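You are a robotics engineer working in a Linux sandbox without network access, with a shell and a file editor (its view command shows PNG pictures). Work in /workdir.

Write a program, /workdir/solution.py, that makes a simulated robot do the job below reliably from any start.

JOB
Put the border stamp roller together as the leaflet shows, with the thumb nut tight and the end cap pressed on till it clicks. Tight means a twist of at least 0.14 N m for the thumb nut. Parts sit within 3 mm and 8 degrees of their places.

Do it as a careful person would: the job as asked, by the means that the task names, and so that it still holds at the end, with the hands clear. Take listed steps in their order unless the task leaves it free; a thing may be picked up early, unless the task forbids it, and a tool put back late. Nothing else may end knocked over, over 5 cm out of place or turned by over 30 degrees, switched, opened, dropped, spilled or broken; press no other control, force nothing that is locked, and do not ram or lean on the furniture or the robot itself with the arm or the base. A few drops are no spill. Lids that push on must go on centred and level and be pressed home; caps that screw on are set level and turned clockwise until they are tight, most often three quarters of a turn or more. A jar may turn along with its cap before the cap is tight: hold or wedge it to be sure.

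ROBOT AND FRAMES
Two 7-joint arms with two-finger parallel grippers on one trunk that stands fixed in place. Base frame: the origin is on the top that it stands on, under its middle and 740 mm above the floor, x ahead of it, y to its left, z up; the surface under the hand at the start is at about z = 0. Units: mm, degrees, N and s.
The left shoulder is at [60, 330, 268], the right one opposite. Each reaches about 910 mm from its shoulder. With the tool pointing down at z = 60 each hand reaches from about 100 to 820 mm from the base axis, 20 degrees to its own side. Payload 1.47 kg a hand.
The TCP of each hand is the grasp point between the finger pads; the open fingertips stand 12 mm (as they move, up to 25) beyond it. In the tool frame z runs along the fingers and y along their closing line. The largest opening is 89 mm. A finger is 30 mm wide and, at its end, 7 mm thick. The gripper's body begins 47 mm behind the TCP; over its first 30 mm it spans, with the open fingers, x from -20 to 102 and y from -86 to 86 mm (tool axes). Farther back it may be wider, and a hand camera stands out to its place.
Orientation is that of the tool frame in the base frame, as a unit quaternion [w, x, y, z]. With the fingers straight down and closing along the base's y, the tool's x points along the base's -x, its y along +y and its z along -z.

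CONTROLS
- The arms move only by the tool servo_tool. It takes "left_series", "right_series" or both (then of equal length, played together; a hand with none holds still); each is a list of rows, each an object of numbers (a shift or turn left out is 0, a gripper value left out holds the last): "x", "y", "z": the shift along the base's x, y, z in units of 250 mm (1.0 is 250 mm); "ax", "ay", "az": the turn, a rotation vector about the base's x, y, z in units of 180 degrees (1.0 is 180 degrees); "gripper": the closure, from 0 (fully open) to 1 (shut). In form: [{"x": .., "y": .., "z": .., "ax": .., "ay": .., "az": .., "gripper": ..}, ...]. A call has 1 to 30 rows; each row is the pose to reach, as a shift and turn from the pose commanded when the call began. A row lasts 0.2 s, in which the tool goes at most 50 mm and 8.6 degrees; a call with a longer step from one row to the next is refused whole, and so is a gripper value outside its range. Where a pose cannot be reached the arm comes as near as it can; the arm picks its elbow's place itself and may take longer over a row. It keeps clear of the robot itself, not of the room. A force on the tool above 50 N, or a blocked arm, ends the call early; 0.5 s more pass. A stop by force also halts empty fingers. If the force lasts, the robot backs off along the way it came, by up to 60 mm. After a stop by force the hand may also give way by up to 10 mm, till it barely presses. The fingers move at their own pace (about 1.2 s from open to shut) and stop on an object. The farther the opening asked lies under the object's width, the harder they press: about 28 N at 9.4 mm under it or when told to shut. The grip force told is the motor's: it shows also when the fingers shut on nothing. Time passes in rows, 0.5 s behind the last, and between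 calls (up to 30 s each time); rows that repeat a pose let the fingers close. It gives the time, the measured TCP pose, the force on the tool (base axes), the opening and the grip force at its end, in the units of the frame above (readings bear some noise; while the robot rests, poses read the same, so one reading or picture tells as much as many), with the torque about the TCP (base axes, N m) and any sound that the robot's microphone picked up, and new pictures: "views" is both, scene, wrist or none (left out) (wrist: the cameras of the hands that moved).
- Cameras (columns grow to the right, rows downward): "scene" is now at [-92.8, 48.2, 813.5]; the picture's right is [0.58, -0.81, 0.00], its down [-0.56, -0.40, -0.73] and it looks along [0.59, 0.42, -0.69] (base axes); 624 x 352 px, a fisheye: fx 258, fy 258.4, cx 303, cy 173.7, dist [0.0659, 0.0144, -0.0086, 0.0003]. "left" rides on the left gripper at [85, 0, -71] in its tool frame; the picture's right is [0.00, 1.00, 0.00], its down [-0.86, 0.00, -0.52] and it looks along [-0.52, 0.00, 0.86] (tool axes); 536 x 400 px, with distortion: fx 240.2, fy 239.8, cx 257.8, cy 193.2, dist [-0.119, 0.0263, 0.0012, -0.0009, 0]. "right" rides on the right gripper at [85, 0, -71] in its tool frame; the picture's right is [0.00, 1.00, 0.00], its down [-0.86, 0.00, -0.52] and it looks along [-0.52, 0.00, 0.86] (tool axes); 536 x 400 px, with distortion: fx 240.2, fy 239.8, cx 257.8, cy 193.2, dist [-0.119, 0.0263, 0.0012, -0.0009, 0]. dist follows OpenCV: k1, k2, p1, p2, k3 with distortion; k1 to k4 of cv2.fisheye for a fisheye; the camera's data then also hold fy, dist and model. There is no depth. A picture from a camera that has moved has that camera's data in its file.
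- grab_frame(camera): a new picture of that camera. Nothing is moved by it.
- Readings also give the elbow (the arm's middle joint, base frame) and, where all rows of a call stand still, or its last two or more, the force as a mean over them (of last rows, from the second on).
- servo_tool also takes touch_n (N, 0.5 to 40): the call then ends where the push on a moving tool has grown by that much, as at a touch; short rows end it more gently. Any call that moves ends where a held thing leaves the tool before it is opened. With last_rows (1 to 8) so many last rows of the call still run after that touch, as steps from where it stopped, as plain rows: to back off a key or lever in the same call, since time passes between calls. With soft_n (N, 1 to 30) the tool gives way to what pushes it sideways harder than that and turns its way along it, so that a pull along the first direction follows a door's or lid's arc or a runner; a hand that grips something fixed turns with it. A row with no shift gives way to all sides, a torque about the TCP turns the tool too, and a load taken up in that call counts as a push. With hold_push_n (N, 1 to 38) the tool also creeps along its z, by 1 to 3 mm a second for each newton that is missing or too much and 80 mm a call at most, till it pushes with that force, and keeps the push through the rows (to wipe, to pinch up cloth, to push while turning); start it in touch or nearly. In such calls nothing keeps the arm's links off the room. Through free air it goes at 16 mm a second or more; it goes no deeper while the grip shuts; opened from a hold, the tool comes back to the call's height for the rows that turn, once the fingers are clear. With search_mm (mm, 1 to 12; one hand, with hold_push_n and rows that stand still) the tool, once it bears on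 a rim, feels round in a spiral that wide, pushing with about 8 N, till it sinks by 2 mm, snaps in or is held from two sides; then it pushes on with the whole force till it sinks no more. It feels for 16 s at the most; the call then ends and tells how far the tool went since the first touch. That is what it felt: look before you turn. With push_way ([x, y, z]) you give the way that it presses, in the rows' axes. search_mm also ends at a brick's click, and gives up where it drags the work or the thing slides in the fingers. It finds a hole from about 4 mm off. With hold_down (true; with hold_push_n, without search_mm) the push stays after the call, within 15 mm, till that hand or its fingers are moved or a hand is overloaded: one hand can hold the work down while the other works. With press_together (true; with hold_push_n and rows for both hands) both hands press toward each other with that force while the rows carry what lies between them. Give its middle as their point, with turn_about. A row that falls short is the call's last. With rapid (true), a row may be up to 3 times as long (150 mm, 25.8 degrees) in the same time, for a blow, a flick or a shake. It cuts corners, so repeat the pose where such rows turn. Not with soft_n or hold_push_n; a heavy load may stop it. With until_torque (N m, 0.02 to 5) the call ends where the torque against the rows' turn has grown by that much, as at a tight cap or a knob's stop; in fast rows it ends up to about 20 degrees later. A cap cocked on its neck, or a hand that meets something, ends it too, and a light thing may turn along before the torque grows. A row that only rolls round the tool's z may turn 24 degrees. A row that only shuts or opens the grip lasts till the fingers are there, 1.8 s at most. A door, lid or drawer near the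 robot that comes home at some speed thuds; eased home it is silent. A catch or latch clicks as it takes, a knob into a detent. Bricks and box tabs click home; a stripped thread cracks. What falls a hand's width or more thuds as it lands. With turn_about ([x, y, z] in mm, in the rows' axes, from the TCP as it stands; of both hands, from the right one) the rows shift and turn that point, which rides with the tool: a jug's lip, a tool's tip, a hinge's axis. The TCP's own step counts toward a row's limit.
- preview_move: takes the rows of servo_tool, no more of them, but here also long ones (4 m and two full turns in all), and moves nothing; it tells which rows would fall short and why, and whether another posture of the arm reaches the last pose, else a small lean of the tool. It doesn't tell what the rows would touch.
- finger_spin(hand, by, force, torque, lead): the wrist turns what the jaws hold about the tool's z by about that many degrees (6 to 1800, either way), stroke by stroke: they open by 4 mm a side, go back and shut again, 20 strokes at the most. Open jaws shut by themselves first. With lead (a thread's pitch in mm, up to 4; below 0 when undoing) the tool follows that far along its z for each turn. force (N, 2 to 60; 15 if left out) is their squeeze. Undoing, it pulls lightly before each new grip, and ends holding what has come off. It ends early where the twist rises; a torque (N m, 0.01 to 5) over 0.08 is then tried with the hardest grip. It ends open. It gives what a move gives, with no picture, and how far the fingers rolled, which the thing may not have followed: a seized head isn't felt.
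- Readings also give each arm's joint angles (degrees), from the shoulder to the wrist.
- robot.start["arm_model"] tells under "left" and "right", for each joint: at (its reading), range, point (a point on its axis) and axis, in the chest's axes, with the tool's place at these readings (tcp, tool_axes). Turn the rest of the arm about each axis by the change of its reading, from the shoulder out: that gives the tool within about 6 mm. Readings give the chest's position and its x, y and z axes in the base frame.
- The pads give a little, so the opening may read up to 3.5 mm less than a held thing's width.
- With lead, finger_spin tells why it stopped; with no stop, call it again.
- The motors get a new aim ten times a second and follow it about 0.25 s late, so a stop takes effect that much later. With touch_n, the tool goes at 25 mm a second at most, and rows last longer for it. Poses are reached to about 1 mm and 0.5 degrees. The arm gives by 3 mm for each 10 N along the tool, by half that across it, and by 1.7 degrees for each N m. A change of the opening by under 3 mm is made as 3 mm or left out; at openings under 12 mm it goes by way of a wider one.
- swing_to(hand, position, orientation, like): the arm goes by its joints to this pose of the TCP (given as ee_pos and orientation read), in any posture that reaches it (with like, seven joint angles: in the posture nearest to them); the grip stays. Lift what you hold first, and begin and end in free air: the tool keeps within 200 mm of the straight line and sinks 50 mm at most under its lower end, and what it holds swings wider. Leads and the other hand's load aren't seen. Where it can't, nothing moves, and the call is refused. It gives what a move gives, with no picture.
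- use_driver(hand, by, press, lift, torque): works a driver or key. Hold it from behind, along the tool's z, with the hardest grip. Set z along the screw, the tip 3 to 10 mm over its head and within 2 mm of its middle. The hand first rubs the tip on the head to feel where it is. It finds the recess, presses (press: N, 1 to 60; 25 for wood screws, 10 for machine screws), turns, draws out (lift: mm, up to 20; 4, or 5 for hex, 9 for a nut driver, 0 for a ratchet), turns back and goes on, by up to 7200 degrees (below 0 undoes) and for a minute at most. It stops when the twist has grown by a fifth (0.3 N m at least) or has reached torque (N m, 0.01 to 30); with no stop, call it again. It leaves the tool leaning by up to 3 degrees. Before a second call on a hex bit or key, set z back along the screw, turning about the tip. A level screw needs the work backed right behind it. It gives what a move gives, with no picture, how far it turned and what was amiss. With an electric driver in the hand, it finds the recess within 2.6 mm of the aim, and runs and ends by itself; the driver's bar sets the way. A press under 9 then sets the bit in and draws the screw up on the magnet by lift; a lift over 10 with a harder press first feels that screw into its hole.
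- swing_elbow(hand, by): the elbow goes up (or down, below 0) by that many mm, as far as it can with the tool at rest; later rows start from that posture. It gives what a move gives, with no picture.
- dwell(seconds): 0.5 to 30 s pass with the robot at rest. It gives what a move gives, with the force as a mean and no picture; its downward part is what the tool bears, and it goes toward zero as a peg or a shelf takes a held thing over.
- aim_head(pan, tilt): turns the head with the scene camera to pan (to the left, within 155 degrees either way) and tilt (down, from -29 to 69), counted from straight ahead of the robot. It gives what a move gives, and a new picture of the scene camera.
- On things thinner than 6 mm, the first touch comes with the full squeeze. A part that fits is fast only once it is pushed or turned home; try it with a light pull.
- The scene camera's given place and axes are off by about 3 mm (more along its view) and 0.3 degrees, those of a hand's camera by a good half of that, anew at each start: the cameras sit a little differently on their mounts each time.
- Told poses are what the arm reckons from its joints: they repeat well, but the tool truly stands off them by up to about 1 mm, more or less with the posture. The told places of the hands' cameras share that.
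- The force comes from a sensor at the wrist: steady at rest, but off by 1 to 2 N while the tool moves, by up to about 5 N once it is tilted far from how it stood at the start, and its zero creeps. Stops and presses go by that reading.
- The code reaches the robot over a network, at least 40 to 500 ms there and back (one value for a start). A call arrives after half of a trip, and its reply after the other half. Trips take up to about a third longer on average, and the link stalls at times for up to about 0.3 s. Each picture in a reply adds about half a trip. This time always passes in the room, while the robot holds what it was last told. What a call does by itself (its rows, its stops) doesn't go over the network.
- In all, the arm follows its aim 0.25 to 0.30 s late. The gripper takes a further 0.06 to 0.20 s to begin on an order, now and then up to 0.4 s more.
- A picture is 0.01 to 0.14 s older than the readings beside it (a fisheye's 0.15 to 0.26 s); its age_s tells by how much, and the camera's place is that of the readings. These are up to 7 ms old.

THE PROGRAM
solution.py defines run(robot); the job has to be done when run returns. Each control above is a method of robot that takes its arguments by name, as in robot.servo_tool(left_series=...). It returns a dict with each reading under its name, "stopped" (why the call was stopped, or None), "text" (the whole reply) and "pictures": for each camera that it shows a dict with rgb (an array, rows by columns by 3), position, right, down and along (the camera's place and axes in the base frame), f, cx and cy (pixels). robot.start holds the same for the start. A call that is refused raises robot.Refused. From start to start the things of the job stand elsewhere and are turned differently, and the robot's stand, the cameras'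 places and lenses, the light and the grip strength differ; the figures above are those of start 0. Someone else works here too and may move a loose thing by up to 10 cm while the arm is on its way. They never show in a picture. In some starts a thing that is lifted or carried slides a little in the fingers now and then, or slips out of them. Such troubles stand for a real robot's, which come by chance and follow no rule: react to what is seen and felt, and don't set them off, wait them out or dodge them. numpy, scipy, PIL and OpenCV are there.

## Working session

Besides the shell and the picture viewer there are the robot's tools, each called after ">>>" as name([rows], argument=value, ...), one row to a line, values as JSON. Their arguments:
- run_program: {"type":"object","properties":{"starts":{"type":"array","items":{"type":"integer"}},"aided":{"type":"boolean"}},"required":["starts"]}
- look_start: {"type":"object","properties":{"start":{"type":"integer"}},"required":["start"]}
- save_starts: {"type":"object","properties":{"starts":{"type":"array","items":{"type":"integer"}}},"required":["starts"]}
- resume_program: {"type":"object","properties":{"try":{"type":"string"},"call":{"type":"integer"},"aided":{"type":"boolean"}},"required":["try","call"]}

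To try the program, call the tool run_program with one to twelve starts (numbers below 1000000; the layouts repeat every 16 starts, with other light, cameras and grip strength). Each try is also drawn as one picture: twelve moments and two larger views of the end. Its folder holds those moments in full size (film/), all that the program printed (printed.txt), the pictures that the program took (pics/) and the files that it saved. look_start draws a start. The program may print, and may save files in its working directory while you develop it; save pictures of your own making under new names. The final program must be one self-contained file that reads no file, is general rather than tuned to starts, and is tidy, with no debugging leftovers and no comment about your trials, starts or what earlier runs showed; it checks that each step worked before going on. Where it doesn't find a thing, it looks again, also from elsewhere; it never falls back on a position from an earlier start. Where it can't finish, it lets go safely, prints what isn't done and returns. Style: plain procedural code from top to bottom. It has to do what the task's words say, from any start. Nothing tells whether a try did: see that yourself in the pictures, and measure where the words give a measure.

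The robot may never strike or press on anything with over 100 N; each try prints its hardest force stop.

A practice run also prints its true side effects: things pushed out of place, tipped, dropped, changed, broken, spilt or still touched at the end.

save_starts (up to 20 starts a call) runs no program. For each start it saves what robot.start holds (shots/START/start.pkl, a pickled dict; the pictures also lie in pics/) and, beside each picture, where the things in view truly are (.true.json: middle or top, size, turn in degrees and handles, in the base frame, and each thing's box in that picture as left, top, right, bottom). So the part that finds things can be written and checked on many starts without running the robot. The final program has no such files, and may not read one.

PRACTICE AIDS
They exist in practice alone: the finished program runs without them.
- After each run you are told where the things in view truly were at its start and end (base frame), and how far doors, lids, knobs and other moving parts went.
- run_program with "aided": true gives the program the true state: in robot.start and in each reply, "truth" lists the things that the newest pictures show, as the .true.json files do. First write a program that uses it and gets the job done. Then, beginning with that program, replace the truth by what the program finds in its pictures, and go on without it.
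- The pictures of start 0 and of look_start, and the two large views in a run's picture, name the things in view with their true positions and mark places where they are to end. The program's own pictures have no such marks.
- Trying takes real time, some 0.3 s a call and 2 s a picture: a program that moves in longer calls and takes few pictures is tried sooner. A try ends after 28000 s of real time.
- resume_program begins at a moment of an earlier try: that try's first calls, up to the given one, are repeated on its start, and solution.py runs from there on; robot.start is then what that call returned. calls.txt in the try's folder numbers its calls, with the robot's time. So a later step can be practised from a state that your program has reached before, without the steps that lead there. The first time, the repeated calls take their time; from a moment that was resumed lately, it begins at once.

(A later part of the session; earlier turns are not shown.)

View /tmp/m.png

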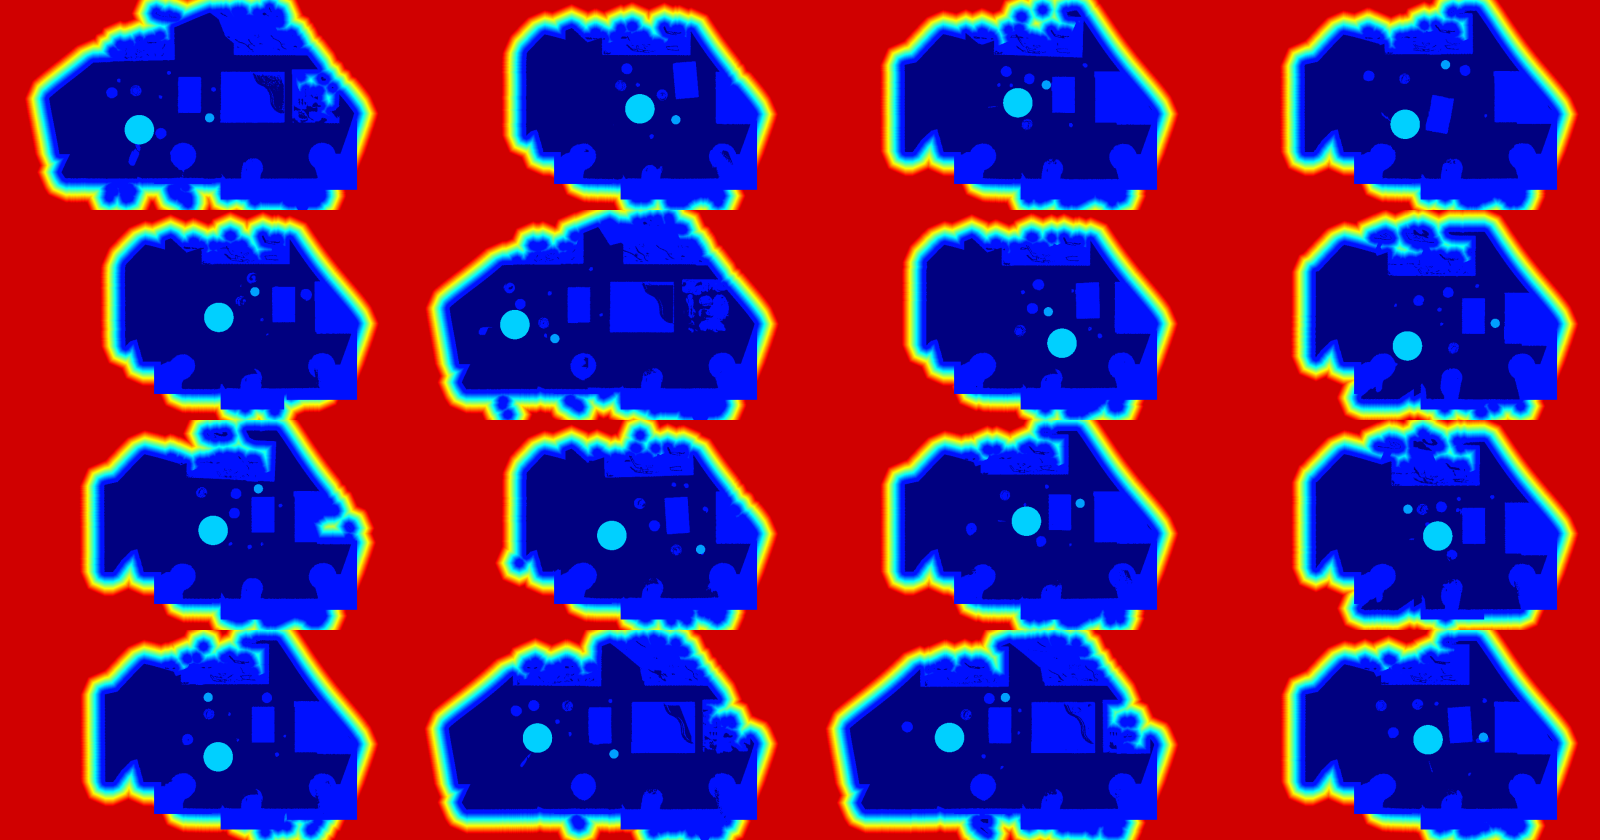

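```bash
cd /workdir && ls . src dev && wc -l src/*.py && cat src/a_base.py src/b_see.py
```

```text
.:
dev
pics
runs
shots
solution.py
src
start0

dev:
cal1.py
cal2.npy
cam.py
e1.py
e2.py
e3.py
e4.py
e5.py
e6.py
e7.py
e8.py
e9.py
exp_see.py
geo1.py
lay.pkl
lay.py
lib0.py
lib1.py
lib2.py
lib3.py
mk.sh
mont.py
off.py
t1.py
t2.py
t3.py
v1.py
wrap.py

src:
a_base.py
b_see.py
c_map.py
d_move.py
e_find.py
f_grasp.py
g_job.py
  159 src/a_base.py
  305 src/b_see.py
  129 src/c_map.py
  141 src/d_move.py
  166 src/e_find.py
  213 src/f_grasp.py
  239 src/g_job.py
 1352 total
"""Put the border stamp roller together with the left arm and its hand camera.

Lengths are in mm, angles in degrees and places in the base frame. The hand's pose is a
position, a heading (the way its camera faces, seen from above) and a lean (how far the
fingers point toward that heading). A thing's pose is a pair (origin, axes). A step that
goes wrong raises RuntimeError and is then tried again from a fresh look.
"""
import itertools

import cv2
import numpy as np
from scipy import ndimage
from scipy.optimize import least_squares
from scipy.spatial.transform import Rotation

# The robot.
UP = np.array([0.0, 0.0, 1.0])
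SHOULDER = np.array([60.0, 330.0, 268.0])
RIGHT_SHOULDER = np.array([60.0, -330.0, 268.0])
RIGHT_REST = np.array([250.0, -520.0, 340.0])
COLUMNS = [((60, 330), 66, 235), ((60, -330), 95, 215), ((0, 0), 80, 190)]  # place, radius, berth
FULL_OPENING = 89.0
LOOK_HEIGHT = 122.0
LEAN_RANGE = (-60.0, 34.0)

# Colours: the hues and least saturation of each, and how tall things of that colour stand.
(TABLE, GREEN, YELLOW, WOOD, BOARD, RED, NAVY, BLUE, SHEET, TEAL,
 WHITE, DARK, OTHER, UNSEEN) = range(14)
HUES = [(TABLE, 203, 268, 0.0), (GREEN, 210, 252, 0.40), (YELLOW, 264, 290, 0.27),
        (WOOD, 290, 308, 0.25), (BOARD, 308, 336, 0.15), (RED, 336, 361, 0.30),
        (NAVY, 70, 113, 0.22), (BLUE, 113, 150, 0.20), (SHEET, 150, 172, 0.10),
        (TEAL, 172, 203, 0.16)]
TALL = np.array([0, 25, 36, 36, 11, 28, 72, 25, 11, 6, 20, 20, 20, 255], np.uint8)

# The parts. A profile lists (radius, height above the middle) of what has the part's colour;
# a band is the stretch of the axis that the fingers can hold; a gap is left under their tips.
WHEEL = dict(radius=26.0, height=14.0, profile=[(23.8, 7)], band=(-7, 7), gap=2.0, sided=False)
PARTS = {
    'green wheel': dict(WHEEL, colours=[GREEN]),
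    'yellow wheel': dict(WHEEL, colours=[YELLOW]),
    'blue wheel': dict(WHEEL, colours=[BLUE]),
    'spacer': dict(colours=[WHITE, DARK], radius=11.0, height=10.0, band=(-5, 5), gap=2.0,
                   sided=False, profile=[(11, -5), (11, 5)]),
    'thumb nut': dict(colours=[DARK, WHITE], radius=14.0, height=17.0, band=(-3.5, 8.5), gap=5.0,
                      sided=True, profile=[(14, -3.5), (14, 8.5)]),
    'ink roller': dict(colours=[NAVY], radius=14.0, height=62.0, band=(-31, 31), gap=33.0,
                       sided=False, profile=[(14, -31), (14, 31)]),
    'end cap': dict(colours=[RED], radius=9.0, height=18.0, band=(-9, 5), gap=2.0, sided=True,
                    profile=[(9, -9), (9, 3.6), (7.9, 6.3), (4.9, 8.3), (1, 9)]),
}

# The frame: its origin is under the outer axle and its x axis runs toward the handle.
INNER_AXLE = 41.5
BRACKET = 97.0
HANDLE_END = 199.0
AXLE_TIP = 81.0
PLATE_TOP = 4.0
PLATE_SIDE = ([(-20 * np.cos(a), 20 * np.sin(a)) for a in np.linspace(0, np.pi / 2, 10)]
              + [(INNER_AXLE, 22.0), (92.0, 15.6)])

# The leaflet's steps: the part, its axle, and the heights of the part's underside when it is
# safely on that axle and when it is home.
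STEPS = [('green wheel', 0.0, 58.0, 6.0), ('spacer', 0.0, 58.0, 20.0),
         ('yellow wheel', 0.0, 58.0, 30.0), ('spacer', 0.0, 58.0, 44.0),
         ('blue wheel', 0.0, 60.0, 54.0), ('thumb nut', 0.0, 77.0, 69.0),
         ('ink roller', INNER_AXLE, 40.0, 6.0), ('end cap', INNER_AXLE, 73.0, 69.0)]
THREAD_PITCH = 1.0
THREAD_TURN = 6 * 360.0
TIGHT = 0.14

# The map of the table: its corner, the size of a cell and the number of cells.
MAP_CORNER = np.array([-200.0, -700.0])
CELL = 2.0
MAP_SHAPE = (500, 950)

job = {}


# ---------------------------------------------------------------- geometry

def wrap(angle):
    return (angle + 180.0) % 360.0 - 180.0


def unit(heading):
    angle = np.radians(heading)
    return np.stack([np.cos(angle), np.sin(angle), 0.0 * angle], -1)


def bearing(vector):
    return np.degrees(np.arctan2(vector[..., 1], vector[..., 0]))


def apart(a, b):
    """Distance as seen from above."""
    return np.linalg.norm(np.asarray(a)[..., :2] - np.asarray(b)[..., :2], axis=-1)


def at_height(point, height):
    return np.array([point[0], point[1], height], float)


def excess(value):
    return np.maximum(value, 0.0)


def turn(vector):
    return Rotation.from_rotvec(vector, degrees=True).as_matrix()


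def tool_axes(heading, lean):
    ahead, sine, cosine = unit(heading), np.sin(np.radians(lean)), np.cos(np.radians(lean))
    return np.column_stack([-cosine * ahead - sine * UP, unit(heading + 90),
                            sine * ahead - cosine * UP])


def to_base(pose, points):
    return np.asarray(points) @ pose[1].T + pose[0]


def to_own(pose, points):
    return (np.asarray(points) - pose[0]) @ pose[1]


def grid(*values):
    return np.stack(np.meshgrid(*values, indexing='ij'), -1).reshape(-1, len(values)).astype(float)


def rings(profile, count=48):
    circle = unit(np.arange(count) * 360.0 / count)
    return np.concatenate([radius * circle + height * UP for radius, height in profile])


def half_height(part, upness):
    """How far a part reaches below its middle; upness is the vertical share of its axis."""
    return abs(upness) * part['height'] / 2 + part['radius'] * np.sqrt(excess(1 - upness ** 2))


def fingertip(opening):
    """How far the fingertips stand beyond the TCP; they swing on 55 mm links."""
    return np.sqrt(55.0 ** 2 - (opening / 2 - 9.0) ** 2) - 30.0


def finger_points(opening):
    inner, tip, across = opening / 2, fingertip(opening), np.linspace(-15, 15, 7)
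    return np.concatenate([grid(across, inner + np.array([0, 4, 7.5]), [tip]),
                           grid(across, inner + np.array([0, 11, 15]), tip - np.array([9, 25, 42])),
                           grid([-13, 13], [inner + 15, inner + 28], [tip - 54]),
                           grid([-7, 7], [20, 56 + 0.68 * inner], [tip - 75])])


def hand_points(opening):
    """Points on the fingers, palm, camera and wrist, in the tool frame."""
    finger = finger_points(opening)
    return np.concatenate([finger, finger * [1, -1, 1],
                           grid([-20, 5, 30], np.linspace(-52, 52, 7), [-47, -75]),
                           grid([-58, -35], [-18, 0, 18], [-80, -125]),
                           grid([75, 92], [-16, 0, 16], [-65]), grid([105], [-16, 0, 16], [-88]),
                           grid([-42, 42], [-45, 0, 45], [-160, -210, -260])])


# ---------------------------------------------------------------- pictures

def project(view, points):
    local = to_own(view['pose'], points)
    x, y = np.moveaxis(local[..., :2] / np.maximum(local[..., 2:], 1.0), -1, 0).clip(-4, 4)
    k1, k2, p1, p2, k3 = view['dist']
    r2 = x * x + y * y
    scale = 1 + r2 * (k1 + r2 * (k2 + r2 * k3))
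    scale = np.where(r2 < 4, scale, 1.0)
    bent = np.stack([x * scale + 2 * p1 * x * y + p2 * (r2 + 2 * x * x),
                     y * scale + 2 * p2 * x * y + p1 * (r2 + 2 * y * y)], -1)
    return bent * view['focal'] + view['middle']


def ray(view, pixel):
    """The line of sight through a pixel, one unit deep along the camera's axis."""
    bent = ((pixel - view['middle']) / view['focal']).reshape(1, 1, 2)
    x, y = cv2.undistortPoints(bent, np.eye(3), view['dist'])[0, 0]
    return view['pose'][1] @ [x, y, 1.0]


def point_seen(view, pixel, height):
    origin, sight = view['pose'][0], ray(view, pixel)
    return origin + sight * (height - origin[2]) / min(sight[2], -0.05)


def colours_at(view, pixels):
    """Colours at these pixels; the picture's border, and so all beyond it, is UNSEEN."""
    rows, columns = view['colours'].shape
    pixels = np.rint(pixels).astype(int)
    return view['colours'][pixels[..., 1].clip(0, rows - 1), pixels[..., 0].clip(0, columns - 1)]


def fill_hull(image, pixels, value):
    cv2.fillConvexPoly(image, cv2.convexHull(np.rint(pixels).astype(np.int32)), int(value))


def sort_colours(rgb):
    """Name each pixel's colour, with the green table top as the reference for the light."""
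    logs = np.log(cv2.GaussianBlur(rgb, (0, 0), 0.8) + 12)
    red, blue, light = logs[..., 0] - logs[..., 1], logs[..., 2] - logs[..., 1], logs.mean(2)
    greenish = ((red + blue < -0.15) & (abs(red + 0.08) < 0.2) & (abs(blue + 0.22) < 0.2)
                & (light > 4.2))
    greenish[300:] = False
    if greenish.sum() > 5000:
        job['table tones'].append([np.median(layer[greenish]) for layer in (red, blue, light)])
    tones = np.array(job['table tones'] or [(-0.08, -0.19, 5.0)])
    red = red - np.median(tones[:, 0]) - 0.11
    blue = blue - np.median(tones[:, 1]) - 0.14
    light = light - tones[-1, 2]
    hue, saturation = np.degrees(np.arctan2(blue, red)) % 360, np.hypot(red, blue)
    colours = np.full(hue.shape, OTHER, np.uint8)
    for colour, low, high, least in HUES:
        colours[(hue >= low) & (hue < high) & (saturation > least)] = colour
    grey = (abs(red + blue) < 0.11) & (abs(red - blue - 0.04) < 0.25)
    colours[grey] = np.where(light[grey] > 0.05, WHITE, DARK)
    colours[(light < -1.1) & (saturation < 0.22)] = DARK
    return colours


def corrected(view, mount):
    """The view with the camera shifted and turned on its mount."""
    origin, axes = view['told pose']
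    return dict(view, pose=(origin + axes @ mount[:3], axes @ turn(mount[3:6])))


def make_view(picture, opening):
    rgb = picture['rgb'].astype(np.float32)
    axes = np.column_stack([picture['right'], picture['down'], picture['along']])
    view = {'told pose': (np.array(picture['position'], float),
                          Rotation.from_matrix(axes).as_matrix()),
            'focal': np.array([picture['f'], picture['fy']]),
            'middle': np.array([picture['cx'], picture['cy']]),
            'dist': np.array(picture['dist'], float),
            'tones': 3 * rgb - 2 * rgb.mean(2, keepdims=True),
            'colours': sort_colours(rgb)}
    view = corrected(view, job['mount'])
    colours = view['colours']
    for side in (1, -1):
        finger = to_base(tool_pose(), finger_points(opening) * [1.15, side, 1])
        fill_hull(colours, project(view, finger), UNSEEN)
    colours[0] = colours[int(picture['cy']) + 150:] = colours[:, 0] = colours[:, -1] = UNSEEN
    return view


def take_view():
    picture = job['robot'].grab_frame(camera='left')['pictures']['left']
    return make_view(picture, job['reading']['left_opening'])


def blobs(view, name):
    """Patches that may be this thing, as (score, pixel, place)."""
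    if name == 'frame':
        colours, area, height = [TEAL], 3600.0, 8.0
    else:
        part = PARTS[name]
        colours, area, height = part['colours'], np.pi * part['radius'] ** 2, part['height'] / 2
        area = max(area, part['radius'] * part['height'] * 1.6)
    mask = np.isin(view['colours'], colours).astype(np.uint8)
    mask = cv2.morphologyEx(mask, cv2.MORPH_OPEN, np.ones((3, 3), np.uint8))
    found = []
    for contour in cv2.findContours(mask, cv2.RETR_LIST, cv2.CHAIN_APPROX_NONE)[0]:
        hull = cv2.convexHull(contour)
        moments = cv2.moments(hull)
        if moments['m00'] < 40 or cv2.contourArea(contour, True) > 0:
            continue
        pixel = np.array([moments['m10'], moments['m01']]) / moments['m00']
        place = point_seen(view, pixel, height)
        sight = to_own(view['pose'], place)
        distance = np.linalg.norm(sight)
        size = moments['m00'] * sight[2] ** 3 / distance / view['focal'].prod() / area
        if not 0.3 < size < 4 or apart(place, view['pose'][0]) > 1.3 * view['pose'][0][2]:
            continue
        spokes = contour[:, 0] - pixel
        outward = spokes / (np.linalg.norm(spokes, axis=1, keepdims=True) + 1e-6)
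        around = colours_at(view, pixel + spokes + outward * np.array([4, 8, 12])[:, None, None])
        around = around[around != UNSEEN]
        within = colours_at(view, pixel + spokes * np.array([0.55, 0.75])[:, None, None])
        ground = (np.isin(around, [TABLE, BOARD, SHEET] + [RED] * ('wheel' in name)).sum()
                  + 0.5 * np.isin(around, [TEAL, GREEN, YELLOW, BLUE, OTHER]).sum()
                  - 0.5 * np.isin(around, [WHITE, DARK]).sum()) / (len(around) + 1)
        score = (ground * np.mean(within == colours[0]) ** 0.5
                 * (cv2.contourArea(contour) / moments['m00'])
                 * min(1.0, size / 0.7, 1.6 / size))
        if score > 0.15:
            found.append((score, pixel, place))
    return found


# ---------------------------------------------------------------- fitting outlines

def outline(view, pose, corners, count):
    """Evenly spaced points on the outline of a convex body, and its normals in the picture."""
    pixels = project(view, to_base(pose, corners))
    order = cv2.convexHull(pixels.astype(np.float32), returnPoints=False)[:, 0]
    order = np.append(order, order[0])
    sides = np.diff(pixels[order], axis=0)
    lengths = np.linalg.norm(sides, axis=1) + 1e-9
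    run = np.append(0, np.cumsum(lengths))
    stations = (np.arange(count) + 0.5) * run[-1] / count
    points = np.column_stack([np.interp(stations, run, column) for column in corners[order].T])
    side = np.searchsorted(run, stations) - 1
    return points, sides[side, ::-1] * [1, -1] / lengths[side, None]


def find_edges(view, pixels, normals, inside, outside, reach):
    """Seek an edge between two sets of colours along each normal: offsets, weights, visibility."""
    offsets = np.arange(-reach - 3, reach + 3.1, 0.25)
    lines = (pixels[:, None] + normals[:, None] * offsets[:, None]).astype(np.float32)
    tones = cv2.remap(view['tones'], lines, None, cv2.INTER_CUBIC)
    slope = np.linalg.norm(ndimage.gaussian_filter1d(tones, 2.5, axis=1, order=1), axis=2)
    slope *= slope == ndimage.maximum_filter1d(slope, 3, axis=1)
    colours = colours_at(view, lines)
    before, after = (ndimage.uniform_filter1d(np.isin(colours, side) * 1.0, 9, axis=1)
                     for side in (inside, outside))
    gate, slope = before[:, 4:-20] * after[:, 20:-4], slope[:, 12:-12]
    rows, best = np.arange(len(pixels)), np.argmax(gate ** 2 * np.sqrt(slope), axis=1)
    weights = (gate[rows, best] > 0.3) * np.minimum(slope[rows, best] / 8, 1.0)
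    middle = len(offsets) // 2
    visible = (colours[:, middle - 8:middle + 9] != UNSEEN).all(1)
    return offsets[12:-12][best], weights * visible, visible


def part_shape(name, middle=(0, 0, 0)):
    """A shape is (corners, colours inside its outline, colours outside, number of samples)."""
    part = PARTS[name]
    outside = [colour for colour in range(UNSEEN) if colour not in part['colours']]
    return rings(part['profile']) + middle, part['colours'], outside, 60


def plate_shape():
    corners = [(x, y * side, z) for x, y in PLATE_SIDE for side in (1, -1) for z in (0, PLATE_TOP)]
    return np.array(corners), [TEAL], [TABLE], 120


def match_edges(views, shapes, pose, reach):
    matches = []
    for view, (corners, inside, outside, count) in itertools.product(views, shapes):
        points, normals = outline(view, pose, corners, count)
        pixels = project(view, to_base(pose, points))
        offsets, weights, visible = find_edges(view, pixels, normals, inside, outside, reach)
        matches.append(dict(view=view, points=points, normals=normals, weights=weights,
                            visible=visible, offsets=offsets,
                            edges=pixels + normals * offsets[:, None]))
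    return matches


def agreement(views, shapes, pose):
    """The share of the outlines that lies on matching edges in the pictures."""
    matches = match_edges(views, shapes, pose, 3)
    close = sum(np.sum((m['weights'] > 0.1) / (1 + (m['offsets'] / 1.2) ** 4)) for m in matches)
    return close / sum(max(m['visible'].sum(), 0.5 * len(m['visible'])) for m in matches)


def nudged(pose, change):
    return pose[0] + change[:3], turn(change[3:]) @ pose[1]


def edge_errors(matches, pose):
    return np.concatenate([np.sum((m['edges'] - project(m['view'], to_base(pose, m['points'])))
                                  * m['normals'], axis=1) for m in matches])


def fit(views, shapes, pose, freedoms, reaches=(8, 6, 4, 3, 2)):
    """Pull the shapes onto the edges. Each row of freedoms is a shift and a turn they may make."""
    for reach in reaches:
        matches = match_edges(views, shapes, pose, reach)
        weights = np.concatenate([m['weights'] for m in matches])
        errors = edge_errors(matches, pose)
        slopes = np.column_stack([10 * (errors - edge_errors(matches, nudged(pose, 0.1 * freedom)))
                                  for freedom in freedoms])
        change = np.zeros(len(freedoms))
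        for scale in np.geomspace(reach, reach / 5, 6):
            weighted = slopes.T * weights / (1 + ((errors - slopes @ change) / scale) ** 2)
            change = np.linalg.solve(weighted @ slopes + 0.02 * np.eye(len(change)),
                                     weighted @ errors)
        pose = nudged(pose, change @ freedoms)
    return pose


def crossing(views, pixels):
    """The point nearest to the lines of sight through these pixels."""
    sights = [ray(view, pixel) for view, pixel in zip(views, pixels)]
    across = [np.eye(3) - np.outer(sight, sight) / (sight @ sight) for sight in sights]
    return np.linalg.lstsq(sum(across), sum(a @ view['pose'][0] for a, view in zip(across, views)),
                           rcond=None)[0]


def collar_down(views, pose):
    """The nut's pose, turned end for end if its brass collar shows on the other side."""
    flipped = (to_base(pose, [0, 0, 5]), pose[1] @ turn([180, 0, 0]))
    collar = rings([(7, -6), (6, -8.5)], 24)
    brass = [np.mean([np.isin(colours_at(view, project(view, to_base(option, collar))),
                              [YELLOW, WOOD]) for view in views]) + 0.08 * option[1][2, 2]
             for option in (pose, flipped)]
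    return pose if brass[0] >= brass[1] else flipped


def fit_part(views, name, middle):
    """How the part stands or lies about this point, and how well that agrees with the views."""
    part, shapes, free = PARTS[name], [part_shape(name)], np.eye(6)
    guesses = [np.eye(3), turn([180, 0, 0])] + [turn(90 * unit(h)) for h in range(0, 360, 45)]
    coloured = np.mean([part['profile'][0][1], part['profile'][-1][1]])
    best, quality = None, -1.0
    for axes in guesses:
        pose = fit(views, shapes, (middle - coloured * axes[:, 2], axes), free[:3], (8, 5))
        pose = fit(views, shapes, pose, free)
        face_down = 'wheel' in name and pose[1][:, 2] @ (views[1]['pose'][0] - pose[0]) < 0
        score = 0.0 if face_down else agreement(views, shapes, pose)
        if score > quality + 0.02:
            best, quality = pose, score
        if quality > 0.9 and best[1][2, 2] > 0.99:
            break
    if name == 'thumb nut':
        best = collar_down(views, best)
    if abs(best[1][2, 2]) > 0.98:
        axes = guesses[int(part['sided'] and best[1][2, 2] < 0)]
        best = fit(views, shapes, (best[0], axes), free[:3], (3, 2))
        for floor in (0.0, 10.0):
            resting = at_height(best[0], floor + part['height'] / 2)
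            if abs(resting[2] - best[0][2]) < 3.5:
                best = fit(views, shapes, (resting, axes), free[:2], (3, 2))
    return best, quality


def frame_at(place, heading):
    return at_height(place, 0.0), turn(heading * UP)


def home(step):
    """Where the middle of a step's part belongs, in the frame's own axes."""
    name, axle, _, underside = step
    return np.array([axle, 0.0, underside + PARTS[name]['height'] / 2])


def fit_frame(view, pose):
    """The frame's pose from its plate and its topmost wheel, and how well it agrees."""
    wheels = [part_shape(step[0], home(step)) for step in job['mounted'] if 'wheel' in step[0]]
    shapes = [plate_shape()] + wheels[-1:]
    pose = fit([view], shapes, pose, np.eye(6)[[0, 1, 5]], (12, 8, 5, 3, 2))
    return pose, agreement([view], shapes, pose)


def search_frame(view, place):
    """The rough pose of the frame whose plate shows about this place, from its colours."""
    marks = [(grid(range(-10, 91, 20), [-12, 12], [PLATE_TOP]), [TEAL], 1.0),
             (grid([-12, 0, 12], [-12, 12], [PLATE_TOP]), [GREEN, YELLOW, BLUE, RED], 1.0),
             (grid(range(120, 191, 14), [0], [36]), [WOOD, YELLOW], 1.5),
             (grid([40, 65, 90], [-29, 29], [0]), [TABLE], 0.5),
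             (np.array([(-36, 0, 0), (HANDLE_END + 12, 0, 36)]), [TABLE], 1.0),
             (np.array([(BRACKET, 0, 46)]), [TEAL], 2.0)]
    shifts = grid(np.arange(-85, -9, 4), np.arange(-20, 21, 4), [0])
    best = (-1.0, None)
    for heading in range(0, 360, 4):
        axes = turn(heading * UP)
        origins = at_height(place, 0) + shifts @ axes.T
        score = 0.0
        for points, colours, weight in marks:
            seen = colours_at(view, project(view, origins[:, None] + points @ axes.T))
            score = score + weight * (np.isin(seen, colours) + 0.4 * (seen == UNSEEN)).sum(1)
        if score.max() > best[0]:
            best = (score.max(), (origins[score > score.max() - 0.1].mean(0), axes))
    return best[1]
```

```bash
cd /workdir && cat src/c_map.py src/d_move.py src/e_find.py
```

```text
# ---------------------------------------------------------------- what stands where

def cells(points):
    index = np.rint((np.asarray(points)[..., :2] - MAP_CORNER) / CELL).astype(int)
    return index[..., 0].clip(0, MAP_SHAPE[0] - 1), index[..., 1].clip(0, MAP_SHAPE[1] - 1)


def patch(place, reach):
    """The square of the map about a place, and the table points of its cells."""
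    place = np.asarray(place[:2])
    (left, low), (right, high) = cells(place - reach), cells(place + reach)
    window = np.s_[left:right + 1, low:high + 1]
    flat = np.dstack(np.mgrid[window]) * CELL + MAP_CORNER
    return window, np.dstack([flat, np.zeros(flat.shape[:2])])


def stamp(heights, place, radius, height):
    window, points = patch(place, radius)
    heights[window] = np.maximum(heights[window], height * (apart(points, place) <= radius))


def vacate(place, radius):
    """Note that the thing which stood here has been taken up."""
    window, points = patch(place, radius)
    job['ground'][window][apart(points, place) <= radius] = 0


def remember(view):
    """Enter the free table and the things that a view shows."""
    origin = view['pose'][0]
    window, points = patch(origin, 1.25 * origin[2])
    tall = np.where(np.isin(np.arange(len(TALL)), [TABLE, BOARD, SHEET]), TALL, 255)
    job['ground'][window] = np.minimum(job['ground'][window],
                                       tall[colours_at(view, project(view, points))])
    for name, sightings in job['sightings'].items():
        for score, _, place in blobs(view, name):
            if -20 < place[0] < 680 and apart(place, SHOULDER) < 850:
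                sightings.append((score - np.linalg.norm(place - origin) / 2500, place))


def forget(name, place):
    job['sightings'][name] = [sighting for sighting in job['sightings'][name]
                              if apart(sighting[1], place) > (70 if name == 'frame' else 24)]


def likeliest(name):
    """The best place to look for a thing; places where it was sought in vain count less."""
    ranked = [(score - 0.15 * sum(apart(place, miss) < 25 for miss in job['misses'][name]), place)
              for score, place in job['sightings'][name]]
    return max(ranked, key=lambda entry: entry[0], default=(-9.0, None))


def stamp_frame(heights):
    frame = job['frame']
    posts = [(0, 5, AXLE_TIP + 3), (INNER_AXLE, 4, AXLE_TIP + 3)]
    posts += [(x, 12, 49) for x in np.arange(BRACKET + 6, HANDLE_END - 5, 6)]
    posts += [(axle, PARTS[name]['radius'], underside + PARTS[name]['height'])
              for name, axle, _, underside in job['mounted']]
    for x, radius, height in posts:
        stamp(heights, to_base(frame, [x, 0, 0]), radius, height)


def obstacles():
    """A cautious map of heights. Wide unknown areas rise as steeply as the leaflets do."""
    ground = job['ground']
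    unknown = cv2.distanceTransform((ground == 255).astype(np.uint8), cv2.DIST_L2, 3) * CELL
    wide = cv2.distanceTransform((unknown < 45).astype(np.uint8), cv2.DIST_L2, 3) * CELL < 66
    heights = np.maximum(36.0 * (ground > 0), wide * np.minimum(2.1 * unknown, 235.0))
    for place, radius, _ in COLUMNS:
        window, points = patch(place, radius + 70)
        heights[window] = np.minimum(heights[window], 36.0)
    score, roller = likeliest('ink roller')
    if score > 0.4:
        stamp(heights, roller, 22, 72)
    if job['frame'] is not None:
        stamp_frame(heights)
    elif likeliest('frame')[0] > 0.3:
        stamp(heights, likeliest('frame')[1], 70, AXLE_TIP + 3)
    return heights


def obstacles_near(view, name, pose):
    """The map of heights with the surroundings of a part taken from a close view of it."""
    part, heights = PARTS[name], obstacles()
    colours = view['colours'].copy()
    body = rings([(part['radius'] + 2.5, end * (part['height'] / 2 + 2)) for end in (-1, 1)])
    fill_hull(colours, project(view, to_base(pose, body)), TABLE)
    tall = dict(view, colours=ndimage.grey_opening(TALL[colours], size=(3, 3)))
    window, points = patch(pose[0], 70)
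    underside = excess(pose[0][2] - half_height(part, pose[1][2, 2]))
    seen = colours_at(tall, project(view, points + min(underside, 10) * UP))
    keep = (seen == 255) | ((heights[window] > 36) & (seen > 0))
    heights[window] = np.where(keep, heights[window], seen)
    if job['frame'] is not None:
        stamp_frame(heights)
    return heights


def widened(heights, margin):
    size = 2 * int(margin / CELL) + 1
    return cv2.dilate(heights, cv2.getStructuringElement(cv2.MORPH_ELLIPSE, (size, size)))


def depth_in(heights, points):
    """How far the deepest of these points lies under the map; below 0 if all are clear."""
    return np.max(heights[cells(points)] - points[..., 2], axis=-1)


def twist_of(position, heading):
    """The angle of the wrist's last joint with the fingers down."""
    return wrap(heading - bearing(position - SHOULDER) - 180)


def strain(position, heading, lean):
    """About how many mm a hand pose lies outside what the arm does with ease."""
    axes = tool_axes(heading, lean)
    wrist = position - 247 * axes[:, 2]
    outward, twist = unit(bearing(wrist - SHOULDER)), twist_of(wrist, heading)
    offset = outward - axes[:, 2] * (outward @ axes[:, 2])
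    span = wrist - 76 * offset / np.linalg.norm(offset) - SHOULDER
    cost = (excess(152 - span @ outward) + excess(np.linalg.norm(span) - 622)
            + 300 * excess(axes[:, 2] @ outward - span @ outward / 1400)
            + 3 * excess(abs(twist) + abs(lean * np.sin(np.radians(twist))) - 158))
    bulges = to_base((position, axes), [(92, 0, -80), (-45, 0, -100), (0, 66, -60), (0, -66, -60)])
    for place, radius, _ in COLUMNS:
        cost += excess(radius + 26 - apart(bulges, place).min())
    return cost


# ---------------------------------------------------------------- moving

def tool_pose(hand='left'):
    w, x, y, z = job['reading'][hand + '_orientation']
    return (np.array(job['reading'][hand + '_ee_pos'], float),
            Rotation.from_quat([x, y, z, w]).as_matrix())


def hand():
    """The left hand's position, heading and lean."""
    position, axes = tool_pose()
    heading = bearing(axes[:, 1]) - 90
    return position, heading, np.degrees(np.arctan2(axes[:, 2] @ unit(heading), -axes[2, 2]))


def present_twist():
    position, heading, _ = hand()
    joint = job['reading']['left_joint angles'][6]
    return joint + wrap(twist_of(position, heading) - joint)


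def row(shift=(0, 0, 0), rotation=(0, 0, 0), opening=None):
    values = np.append(np.divide(shift, 250), np.divide(rotation, 180))
    entries = dict(zip(('x', 'y', 'z', 'ax', 'ay', 'az'), map(float, values)))
    if opening is not None:
        entries['gripper'] = float(np.clip(1 - opening / FULL_OPENING, 0, 1))
    return entries


def servo(rows, **options):
    """Play rows on the left arm; tells whether they were stopped early."""
    reading = job['reading'] = job['robot'].servo_tool(left_series=rows, **options)
    job['sounds'] += [line for line in reading['text'].splitlines() if line.startswith('heard')]
    held = job['held']
    if held and ('left the tool' in reading['text'] or reading['left_opening'] < held['width'] - 5):
        job['held'] = None
        raise RuntimeError(f"the {held['name']} slipped out of the fingers")
    return bool(reading['stopped'])


def follow(path, **options):
    """Go through hand poses, one a row; tells whether the hand touched something on the way."""
    poses = [tool_pose()] + [(stop[:3], tool_axes(*stop[3:])) for stop in path]
    for first in range(0, len(path), 21):
        origin, axes = poses[first]
        if servo([row(position - origin, Rotation.from_matrix(aim @ axes.T).as_rotvec(degrees=True))
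                  for position, aim in poses[first + 1:first + 22]], **options):
            if not options:
                raise RuntimeError('the hand was stopped on its way')
            return True
    return False


def paced(path, step):
    """Pick from a fine path the poses that lie one row apart."""
    moves = np.diff(path, axis=0)
    clock = np.append(0, np.cumsum(np.maximum(np.linalg.norm(moves[:, :3], axis=1) / step,
                                              np.linalg.norm(moves[:, 3:], axis=1) / 7.8) + 1e-9))
    ticks = np.linspace(0, clock[-1], int(np.ceil(clock[-1])) + 1)[1:]
    return np.column_stack([np.interp(ticks, clock, column) for column in path.T])


def glide(position, step=30.0, **options):
    """Go straight to a position, keeping the attitude that the last travel ended in."""
    origin, heading, lean = hand()
    attitude = [heading + wrap(job['attitude'][0] - heading), job['attitude'][1]]
    return follow(paced(np.array([[*origin, heading, lean], [*position, *attitude]]), step), **options)


def settle_at(position, tolerance=0.45):
    for _ in range(4):
        if apart(hand()[0], position) < tolerance and abs(hand()[0][2] - position[2]) < 1.2:
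            return
        glide(position)


def rise(distance):
    glide(hand()[0] + distance * UP, 20)


def set_jaws(opening):
    servo([row(opening=opening)])


def kept_off(points, ends=()):
    """Points pushed out from the robot's columns, though no farther than the ends of a path."""
    points = np.array(points, float)
    for place, _, berth in COLUMNS:
        berth = min([berth] + [apart(end, place) for end in ends])
        distance = apart(points, place)[..., None] + 1e-6
        points[..., :2] += (points[..., :2] - place) * excess(berth / distance - 1)
    return points


def travel(position, heading, lean=0.0, opening=None, lowest=0.0):
    """Go up, across and down to a hand pose, or to as near above it as the map allows."""
    if abs(job['reading']['left_joint angles'][2]) > 55 and hand()[0][2] > 100:
        job['reading'] = job['robot'].swing_elbow(hand='left', by=60)
    origin, old_heading, old_lean = hand()
    share = np.linspace(0, 1, 120)
    points = kept_off(origin + share[:, None] * (position - origin), (origin, position))
    sweep = np.unwrap(bearing(points - SHOULDER), period=360)
    headings = old_heading + sweep - sweep[0] + share * (twist_of(position, heading) - present_twist())
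    path = np.column_stack([points, headings, old_lean + share * (lean - old_lean)])

    body = [hand_points(job['reading']['left_opening'])]
    body += [hand_points(opening)] if opening is not None else []
    body += [job['held']['body']] if job['held'] else []
    body, heights = np.concatenate(body), np.maximum(widened(obstacles(), 10), lowest)
    needed = [stop[2] + 8 + depth_in(heights, to_base((stop[:3], tool_axes(*stop[3:])), body))
              for stop in path]
    path[:, 2] = np.maximum(path[:, 2], max(needed))
    if path[0, 2] > origin[2] + 6:
        glide(path[0, :3])
    end = np.append(at_height(position, max(position[2], needed[-1])), path[-1, 3:])
    path[0, :3] = hand()[0]
    rows = list(paced(path, 35 if job['held'] else 46))
    if end[2] < path[-1, 2] - 0.5:
        rows += [path[-1], *paced(np.array([path[-1], end]), 30)]
    if opening is not None and abs(opening - job['reading']['left_opening']) > 2:
        set_jaws(opening)
    try:
        follow(rows)
    finally:
        job['attitude'] = hand()[1:]
    turned = abs(wrap(job['attitude'][0] - heading)) + abs(job['attitude'][1] - lean)
    if np.linalg.norm(hand()[0] - end[:3]) > 6 or turned > 4:
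        raise RuntimeError('the arm fell short of its aim')
    job['attitude'] = (heading, lean)


def park_right_arm():
    origin = tool_pose('right')[0]
    if origin[1] > RIGHT_REST[1]:
        sweep = bearing(RIGHT_REST - RIGHT_SHOULDER) - bearing(origin - RIGHT_SHOULDER)
        count = int(max(np.linalg.norm(RIGHT_REST - origin) / 46, abs(sweep) / 8)) + 1
        job['reading'] = job['robot'].servo_tool(right_series=[
            row(share * (RIGHT_REST - origin), share * sweep * UP)
            for share in np.linspace(0, 1, count + 1)[1:]])


# ---------------------------------------------------------------- finding things

def stances(place, aheads, height, twist):
    """A heading near this wrist angle, and hand positions that far past a place, to look from."""
    heights, body, options = widened(obstacles(), 10), hand_points(FULL_OPENING), []
    for heading in np.arange(0, 360, 10) + hand()[1]:
        wanted = at_height(place, height) + np.outer(aheads, unit(heading))
        spots = kept_off(wanted)
        spots -= unit(bearing(spots - SHOULDER)) * excess(apart(spots, SHOULDER) - 690 + height / 4)[:, None]
        cost = 0.08 * abs(twist_of(spots[0], heading) - twist)
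        for spot in spots:
            pose = (spot, tool_axes(heading, 0))
            forward, sideways, _ = to_own(pose, place)
            cost += (3 * strain(spot, heading, 0) + excess(depth_in(heights, to_base(pose, body)) + 8)
                     + 0.1 * abs(sideways) + excess(forward - max(aheads)) + excess(-25 - forward))
        cost += excess(np.ptp(aheads) - 10 - apart(spots[0], spots[-1]))
        options.append((cost, heading, spots))
    return min(options, key=lambda option: option[0])[1:]


def look_from(position, heading):
    travel(position, heading, opening=None if job['held'] else FULL_OPENING, lowest=75)
    view = take_view()
    if not job['held']:
        remember(view)
    return view


def look_around(place):
    heading, spots = stances(place, [20], 240, present_twist())
    look_from(spots[0], heading)


def survey():
    """Look over the table from right to left as far as it goes; each time from other sides."""
    twist = (0, 70, -70)[job['surveys'] % 3]
    job['surveys'] += 1
    for x, y in [(270, 60), (230, -130), (420, -130), (430, 70), (420, 260), (410, 430),
                 (410, 630), (200, 640)]:
        spot = np.array([x, y, 260.0])
        if y < 300 or np.mean(job['ground'][patch((330, y + 90), 40)[0]] < 255) > 0.3:
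            look_from(spot, bearing(spot - SHOULDER) + 180 + twist)


def whereabouts(name):
    """Where to look closely for a thing; a poor clue calls for a new look over the table."""
    if likeliest(name)[0] < 0.45 - 0.1 * job['searches'][name]:
        job['searches'][name] += 1
        survey()
    place = likeliest(name)[1]
    if place is None:
        raise RuntimeError(f'the {name} is not to be seen')
    return place


def missed(name, place):
    job['misses'][name].append(place)
    raise RuntimeError(f'the {name} is not plain to see where it was expected')


def next_twist(name):
    """The wrist angle to look with: the present one, or a new one after a look in vain."""
    misses = len(job['misses'][name])
    return (80, -80, 0)[misses % 3] if misses else present_twist()


def find_part(name):
    """Measure a loose part from two close views; gives its pose and the views."""
    place, twist = whereabouts(name), next_twist(name)
    for _ in range(3):
        heading, spots = stances(place, [72, 0], LOOK_HEIGHT + excess(place[2] - 35), twist)
        forget(name, place)
        views = [look_from(spot, heading) for spot in spots]
        pairs = []
        for pair in itertools.product(*[blobs(view, name) for view in views]):
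            middle = crossing(views, [blob[1] for blob in pair])
            mismatch = np.linalg.norm(project(views[0], middle) - pair[0][1])
            if mismatch < 8 and -15 < middle[2] < 110 and apart(middle, place) < 70:
                pairs.append((pair[0][0] + pair[1][0] - mismatch / 20 - apart(middle, place) / 60, middle))
        if not pairs:
            break
        middle = max(pairs, key=lambda entry: entry[0])[1]
        if apart(middle, place) < 12:
            pose, quality = fit_part(views, name, middle)
            if quality < 0.45:
                break
            return pose, views
        place = middle
    missed(name, place)


def calibrate():
    """Find how the camera sits on the hand, from views of one wheel from opposite sides."""
    def awkwardness(wheel):
        score, place = likeliest(wheel)
        return 1e3 if place is None else abs(apart(place, SHOULDER) - 380) + excess(place[0] - 420) - 500 * score

    name = min((name for name in PARTS if 'wheel' in name), key=awkwardness)
    pose, views = find_part(name)
    if pose[1][2, 2] < 0.99:
        missed(name, pose[0])
    pose = (at_height(pose[0], 7.0 if pose[0][2] < 13 else 17.0), pose[1])
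    side = 90 if present_twist() > 0 else -90
    for twist, height in [(side, 70), (-side, 70), (-side, LOOK_HEIGHT + 20)]:
        travel(kept_off(at_height(pose[0], height)), bearing(pose[0] - SHOULDER) + 180 + twist)
        views.append(take_view())
    shapes, matches = [part_shape(name)], []
    for view in views:
        seen = fit([view], shapes, pose, np.eye(6)[:2], (14, 8, 5, 3))
        if agreement([view], shapes, seen) < 0.3:
            missed(name, pose[0])
        matches += match_edges([view], shapes, seen, 3)

    def errors(values):
        moved = [dict(m, view=corrected(m['view'], values[:6]), points=m['points'] * [values[8], values[8], 1])
                 for m in matches]
        misfit = edge_errors(moved, (pose[0] + [*values[6:8], 0], pose[1]))
        return np.append(misfit * np.concatenate([m['weights'] for m in matches]),
                         np.tile(values[:6] / [8, 8, 12, 0.8, 0.8, 0.8], 16))

    result = least_squares(errors, np.append(np.zeros(8), 1.0), loss='soft_l1', f_scale=0.4)
    if np.percentile(abs(result.fun), 85) > 1.0 or abs(result.x[:3]).max() > 9:
        missed(name, pose[0])
    job['mount'] = result.x[:6]


def find_frame():
    job['frame'] = None
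    place = whereabouts('frame')
    heading, spots = stances(place, [25], LOOK_HEIGHT + 50, next_twist('frame'))
    view = look_from(spots[0], heading)
    for _, _, seen in sorted(blobs(view, 'frame'), key=lambda blob: -blob[0])[:2] + [(0, 0, place)]:
        pose, quality = fit_frame(view, search_frame(view, seen))
        if quality > 0.5:
            job['frame'] = pose
            job['sightings']['frame'] = [(1.0, to_base(pose, [50, 0, 8]))]
            return
    forget('frame', place)
    missed('frame', place)


def work_heading(axle):
    """The heading along the frame, either way, that suits the arm for work at an axle."""
    spot, along = to_base(job['frame'], [axle, 0, 100]), bearing(job['frame'][1][:, 0])
    return min((along, along + 180),
               key=lambda heading: strain(spot, heading, 0) + 2 * (heading != along)
               + strain(kept_off(spot + 60 * unit(heading)), heading, 0))


def check_frame(axle):
    """Measure the frame anew from above an axle; gives the view."""
    for _ in range(2):
        if job['frame'] is None:
            find_frame()
        heading = work_heading(axle)
        ahead = 66 - axle if unit(heading) @ job['frame'][1][:, 0] > 0 else 35 + axle / 2
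        spot = to_base(job['frame'], [axle, 0, LOOK_HEIGHT]) + ahead * unit(heading)
        travel(kept_off(spot), heading, opening=None if job['held'] else FULL_OPENING, lowest=75)
        view = take_view()
        pose, quality = fit_frame(view, job['frame'])
        job['frame'] = pose if quality > 0.4 else None
        if job['frame'] is not None:
            return view
    raise RuntimeError('the frame is not plain to see')
```

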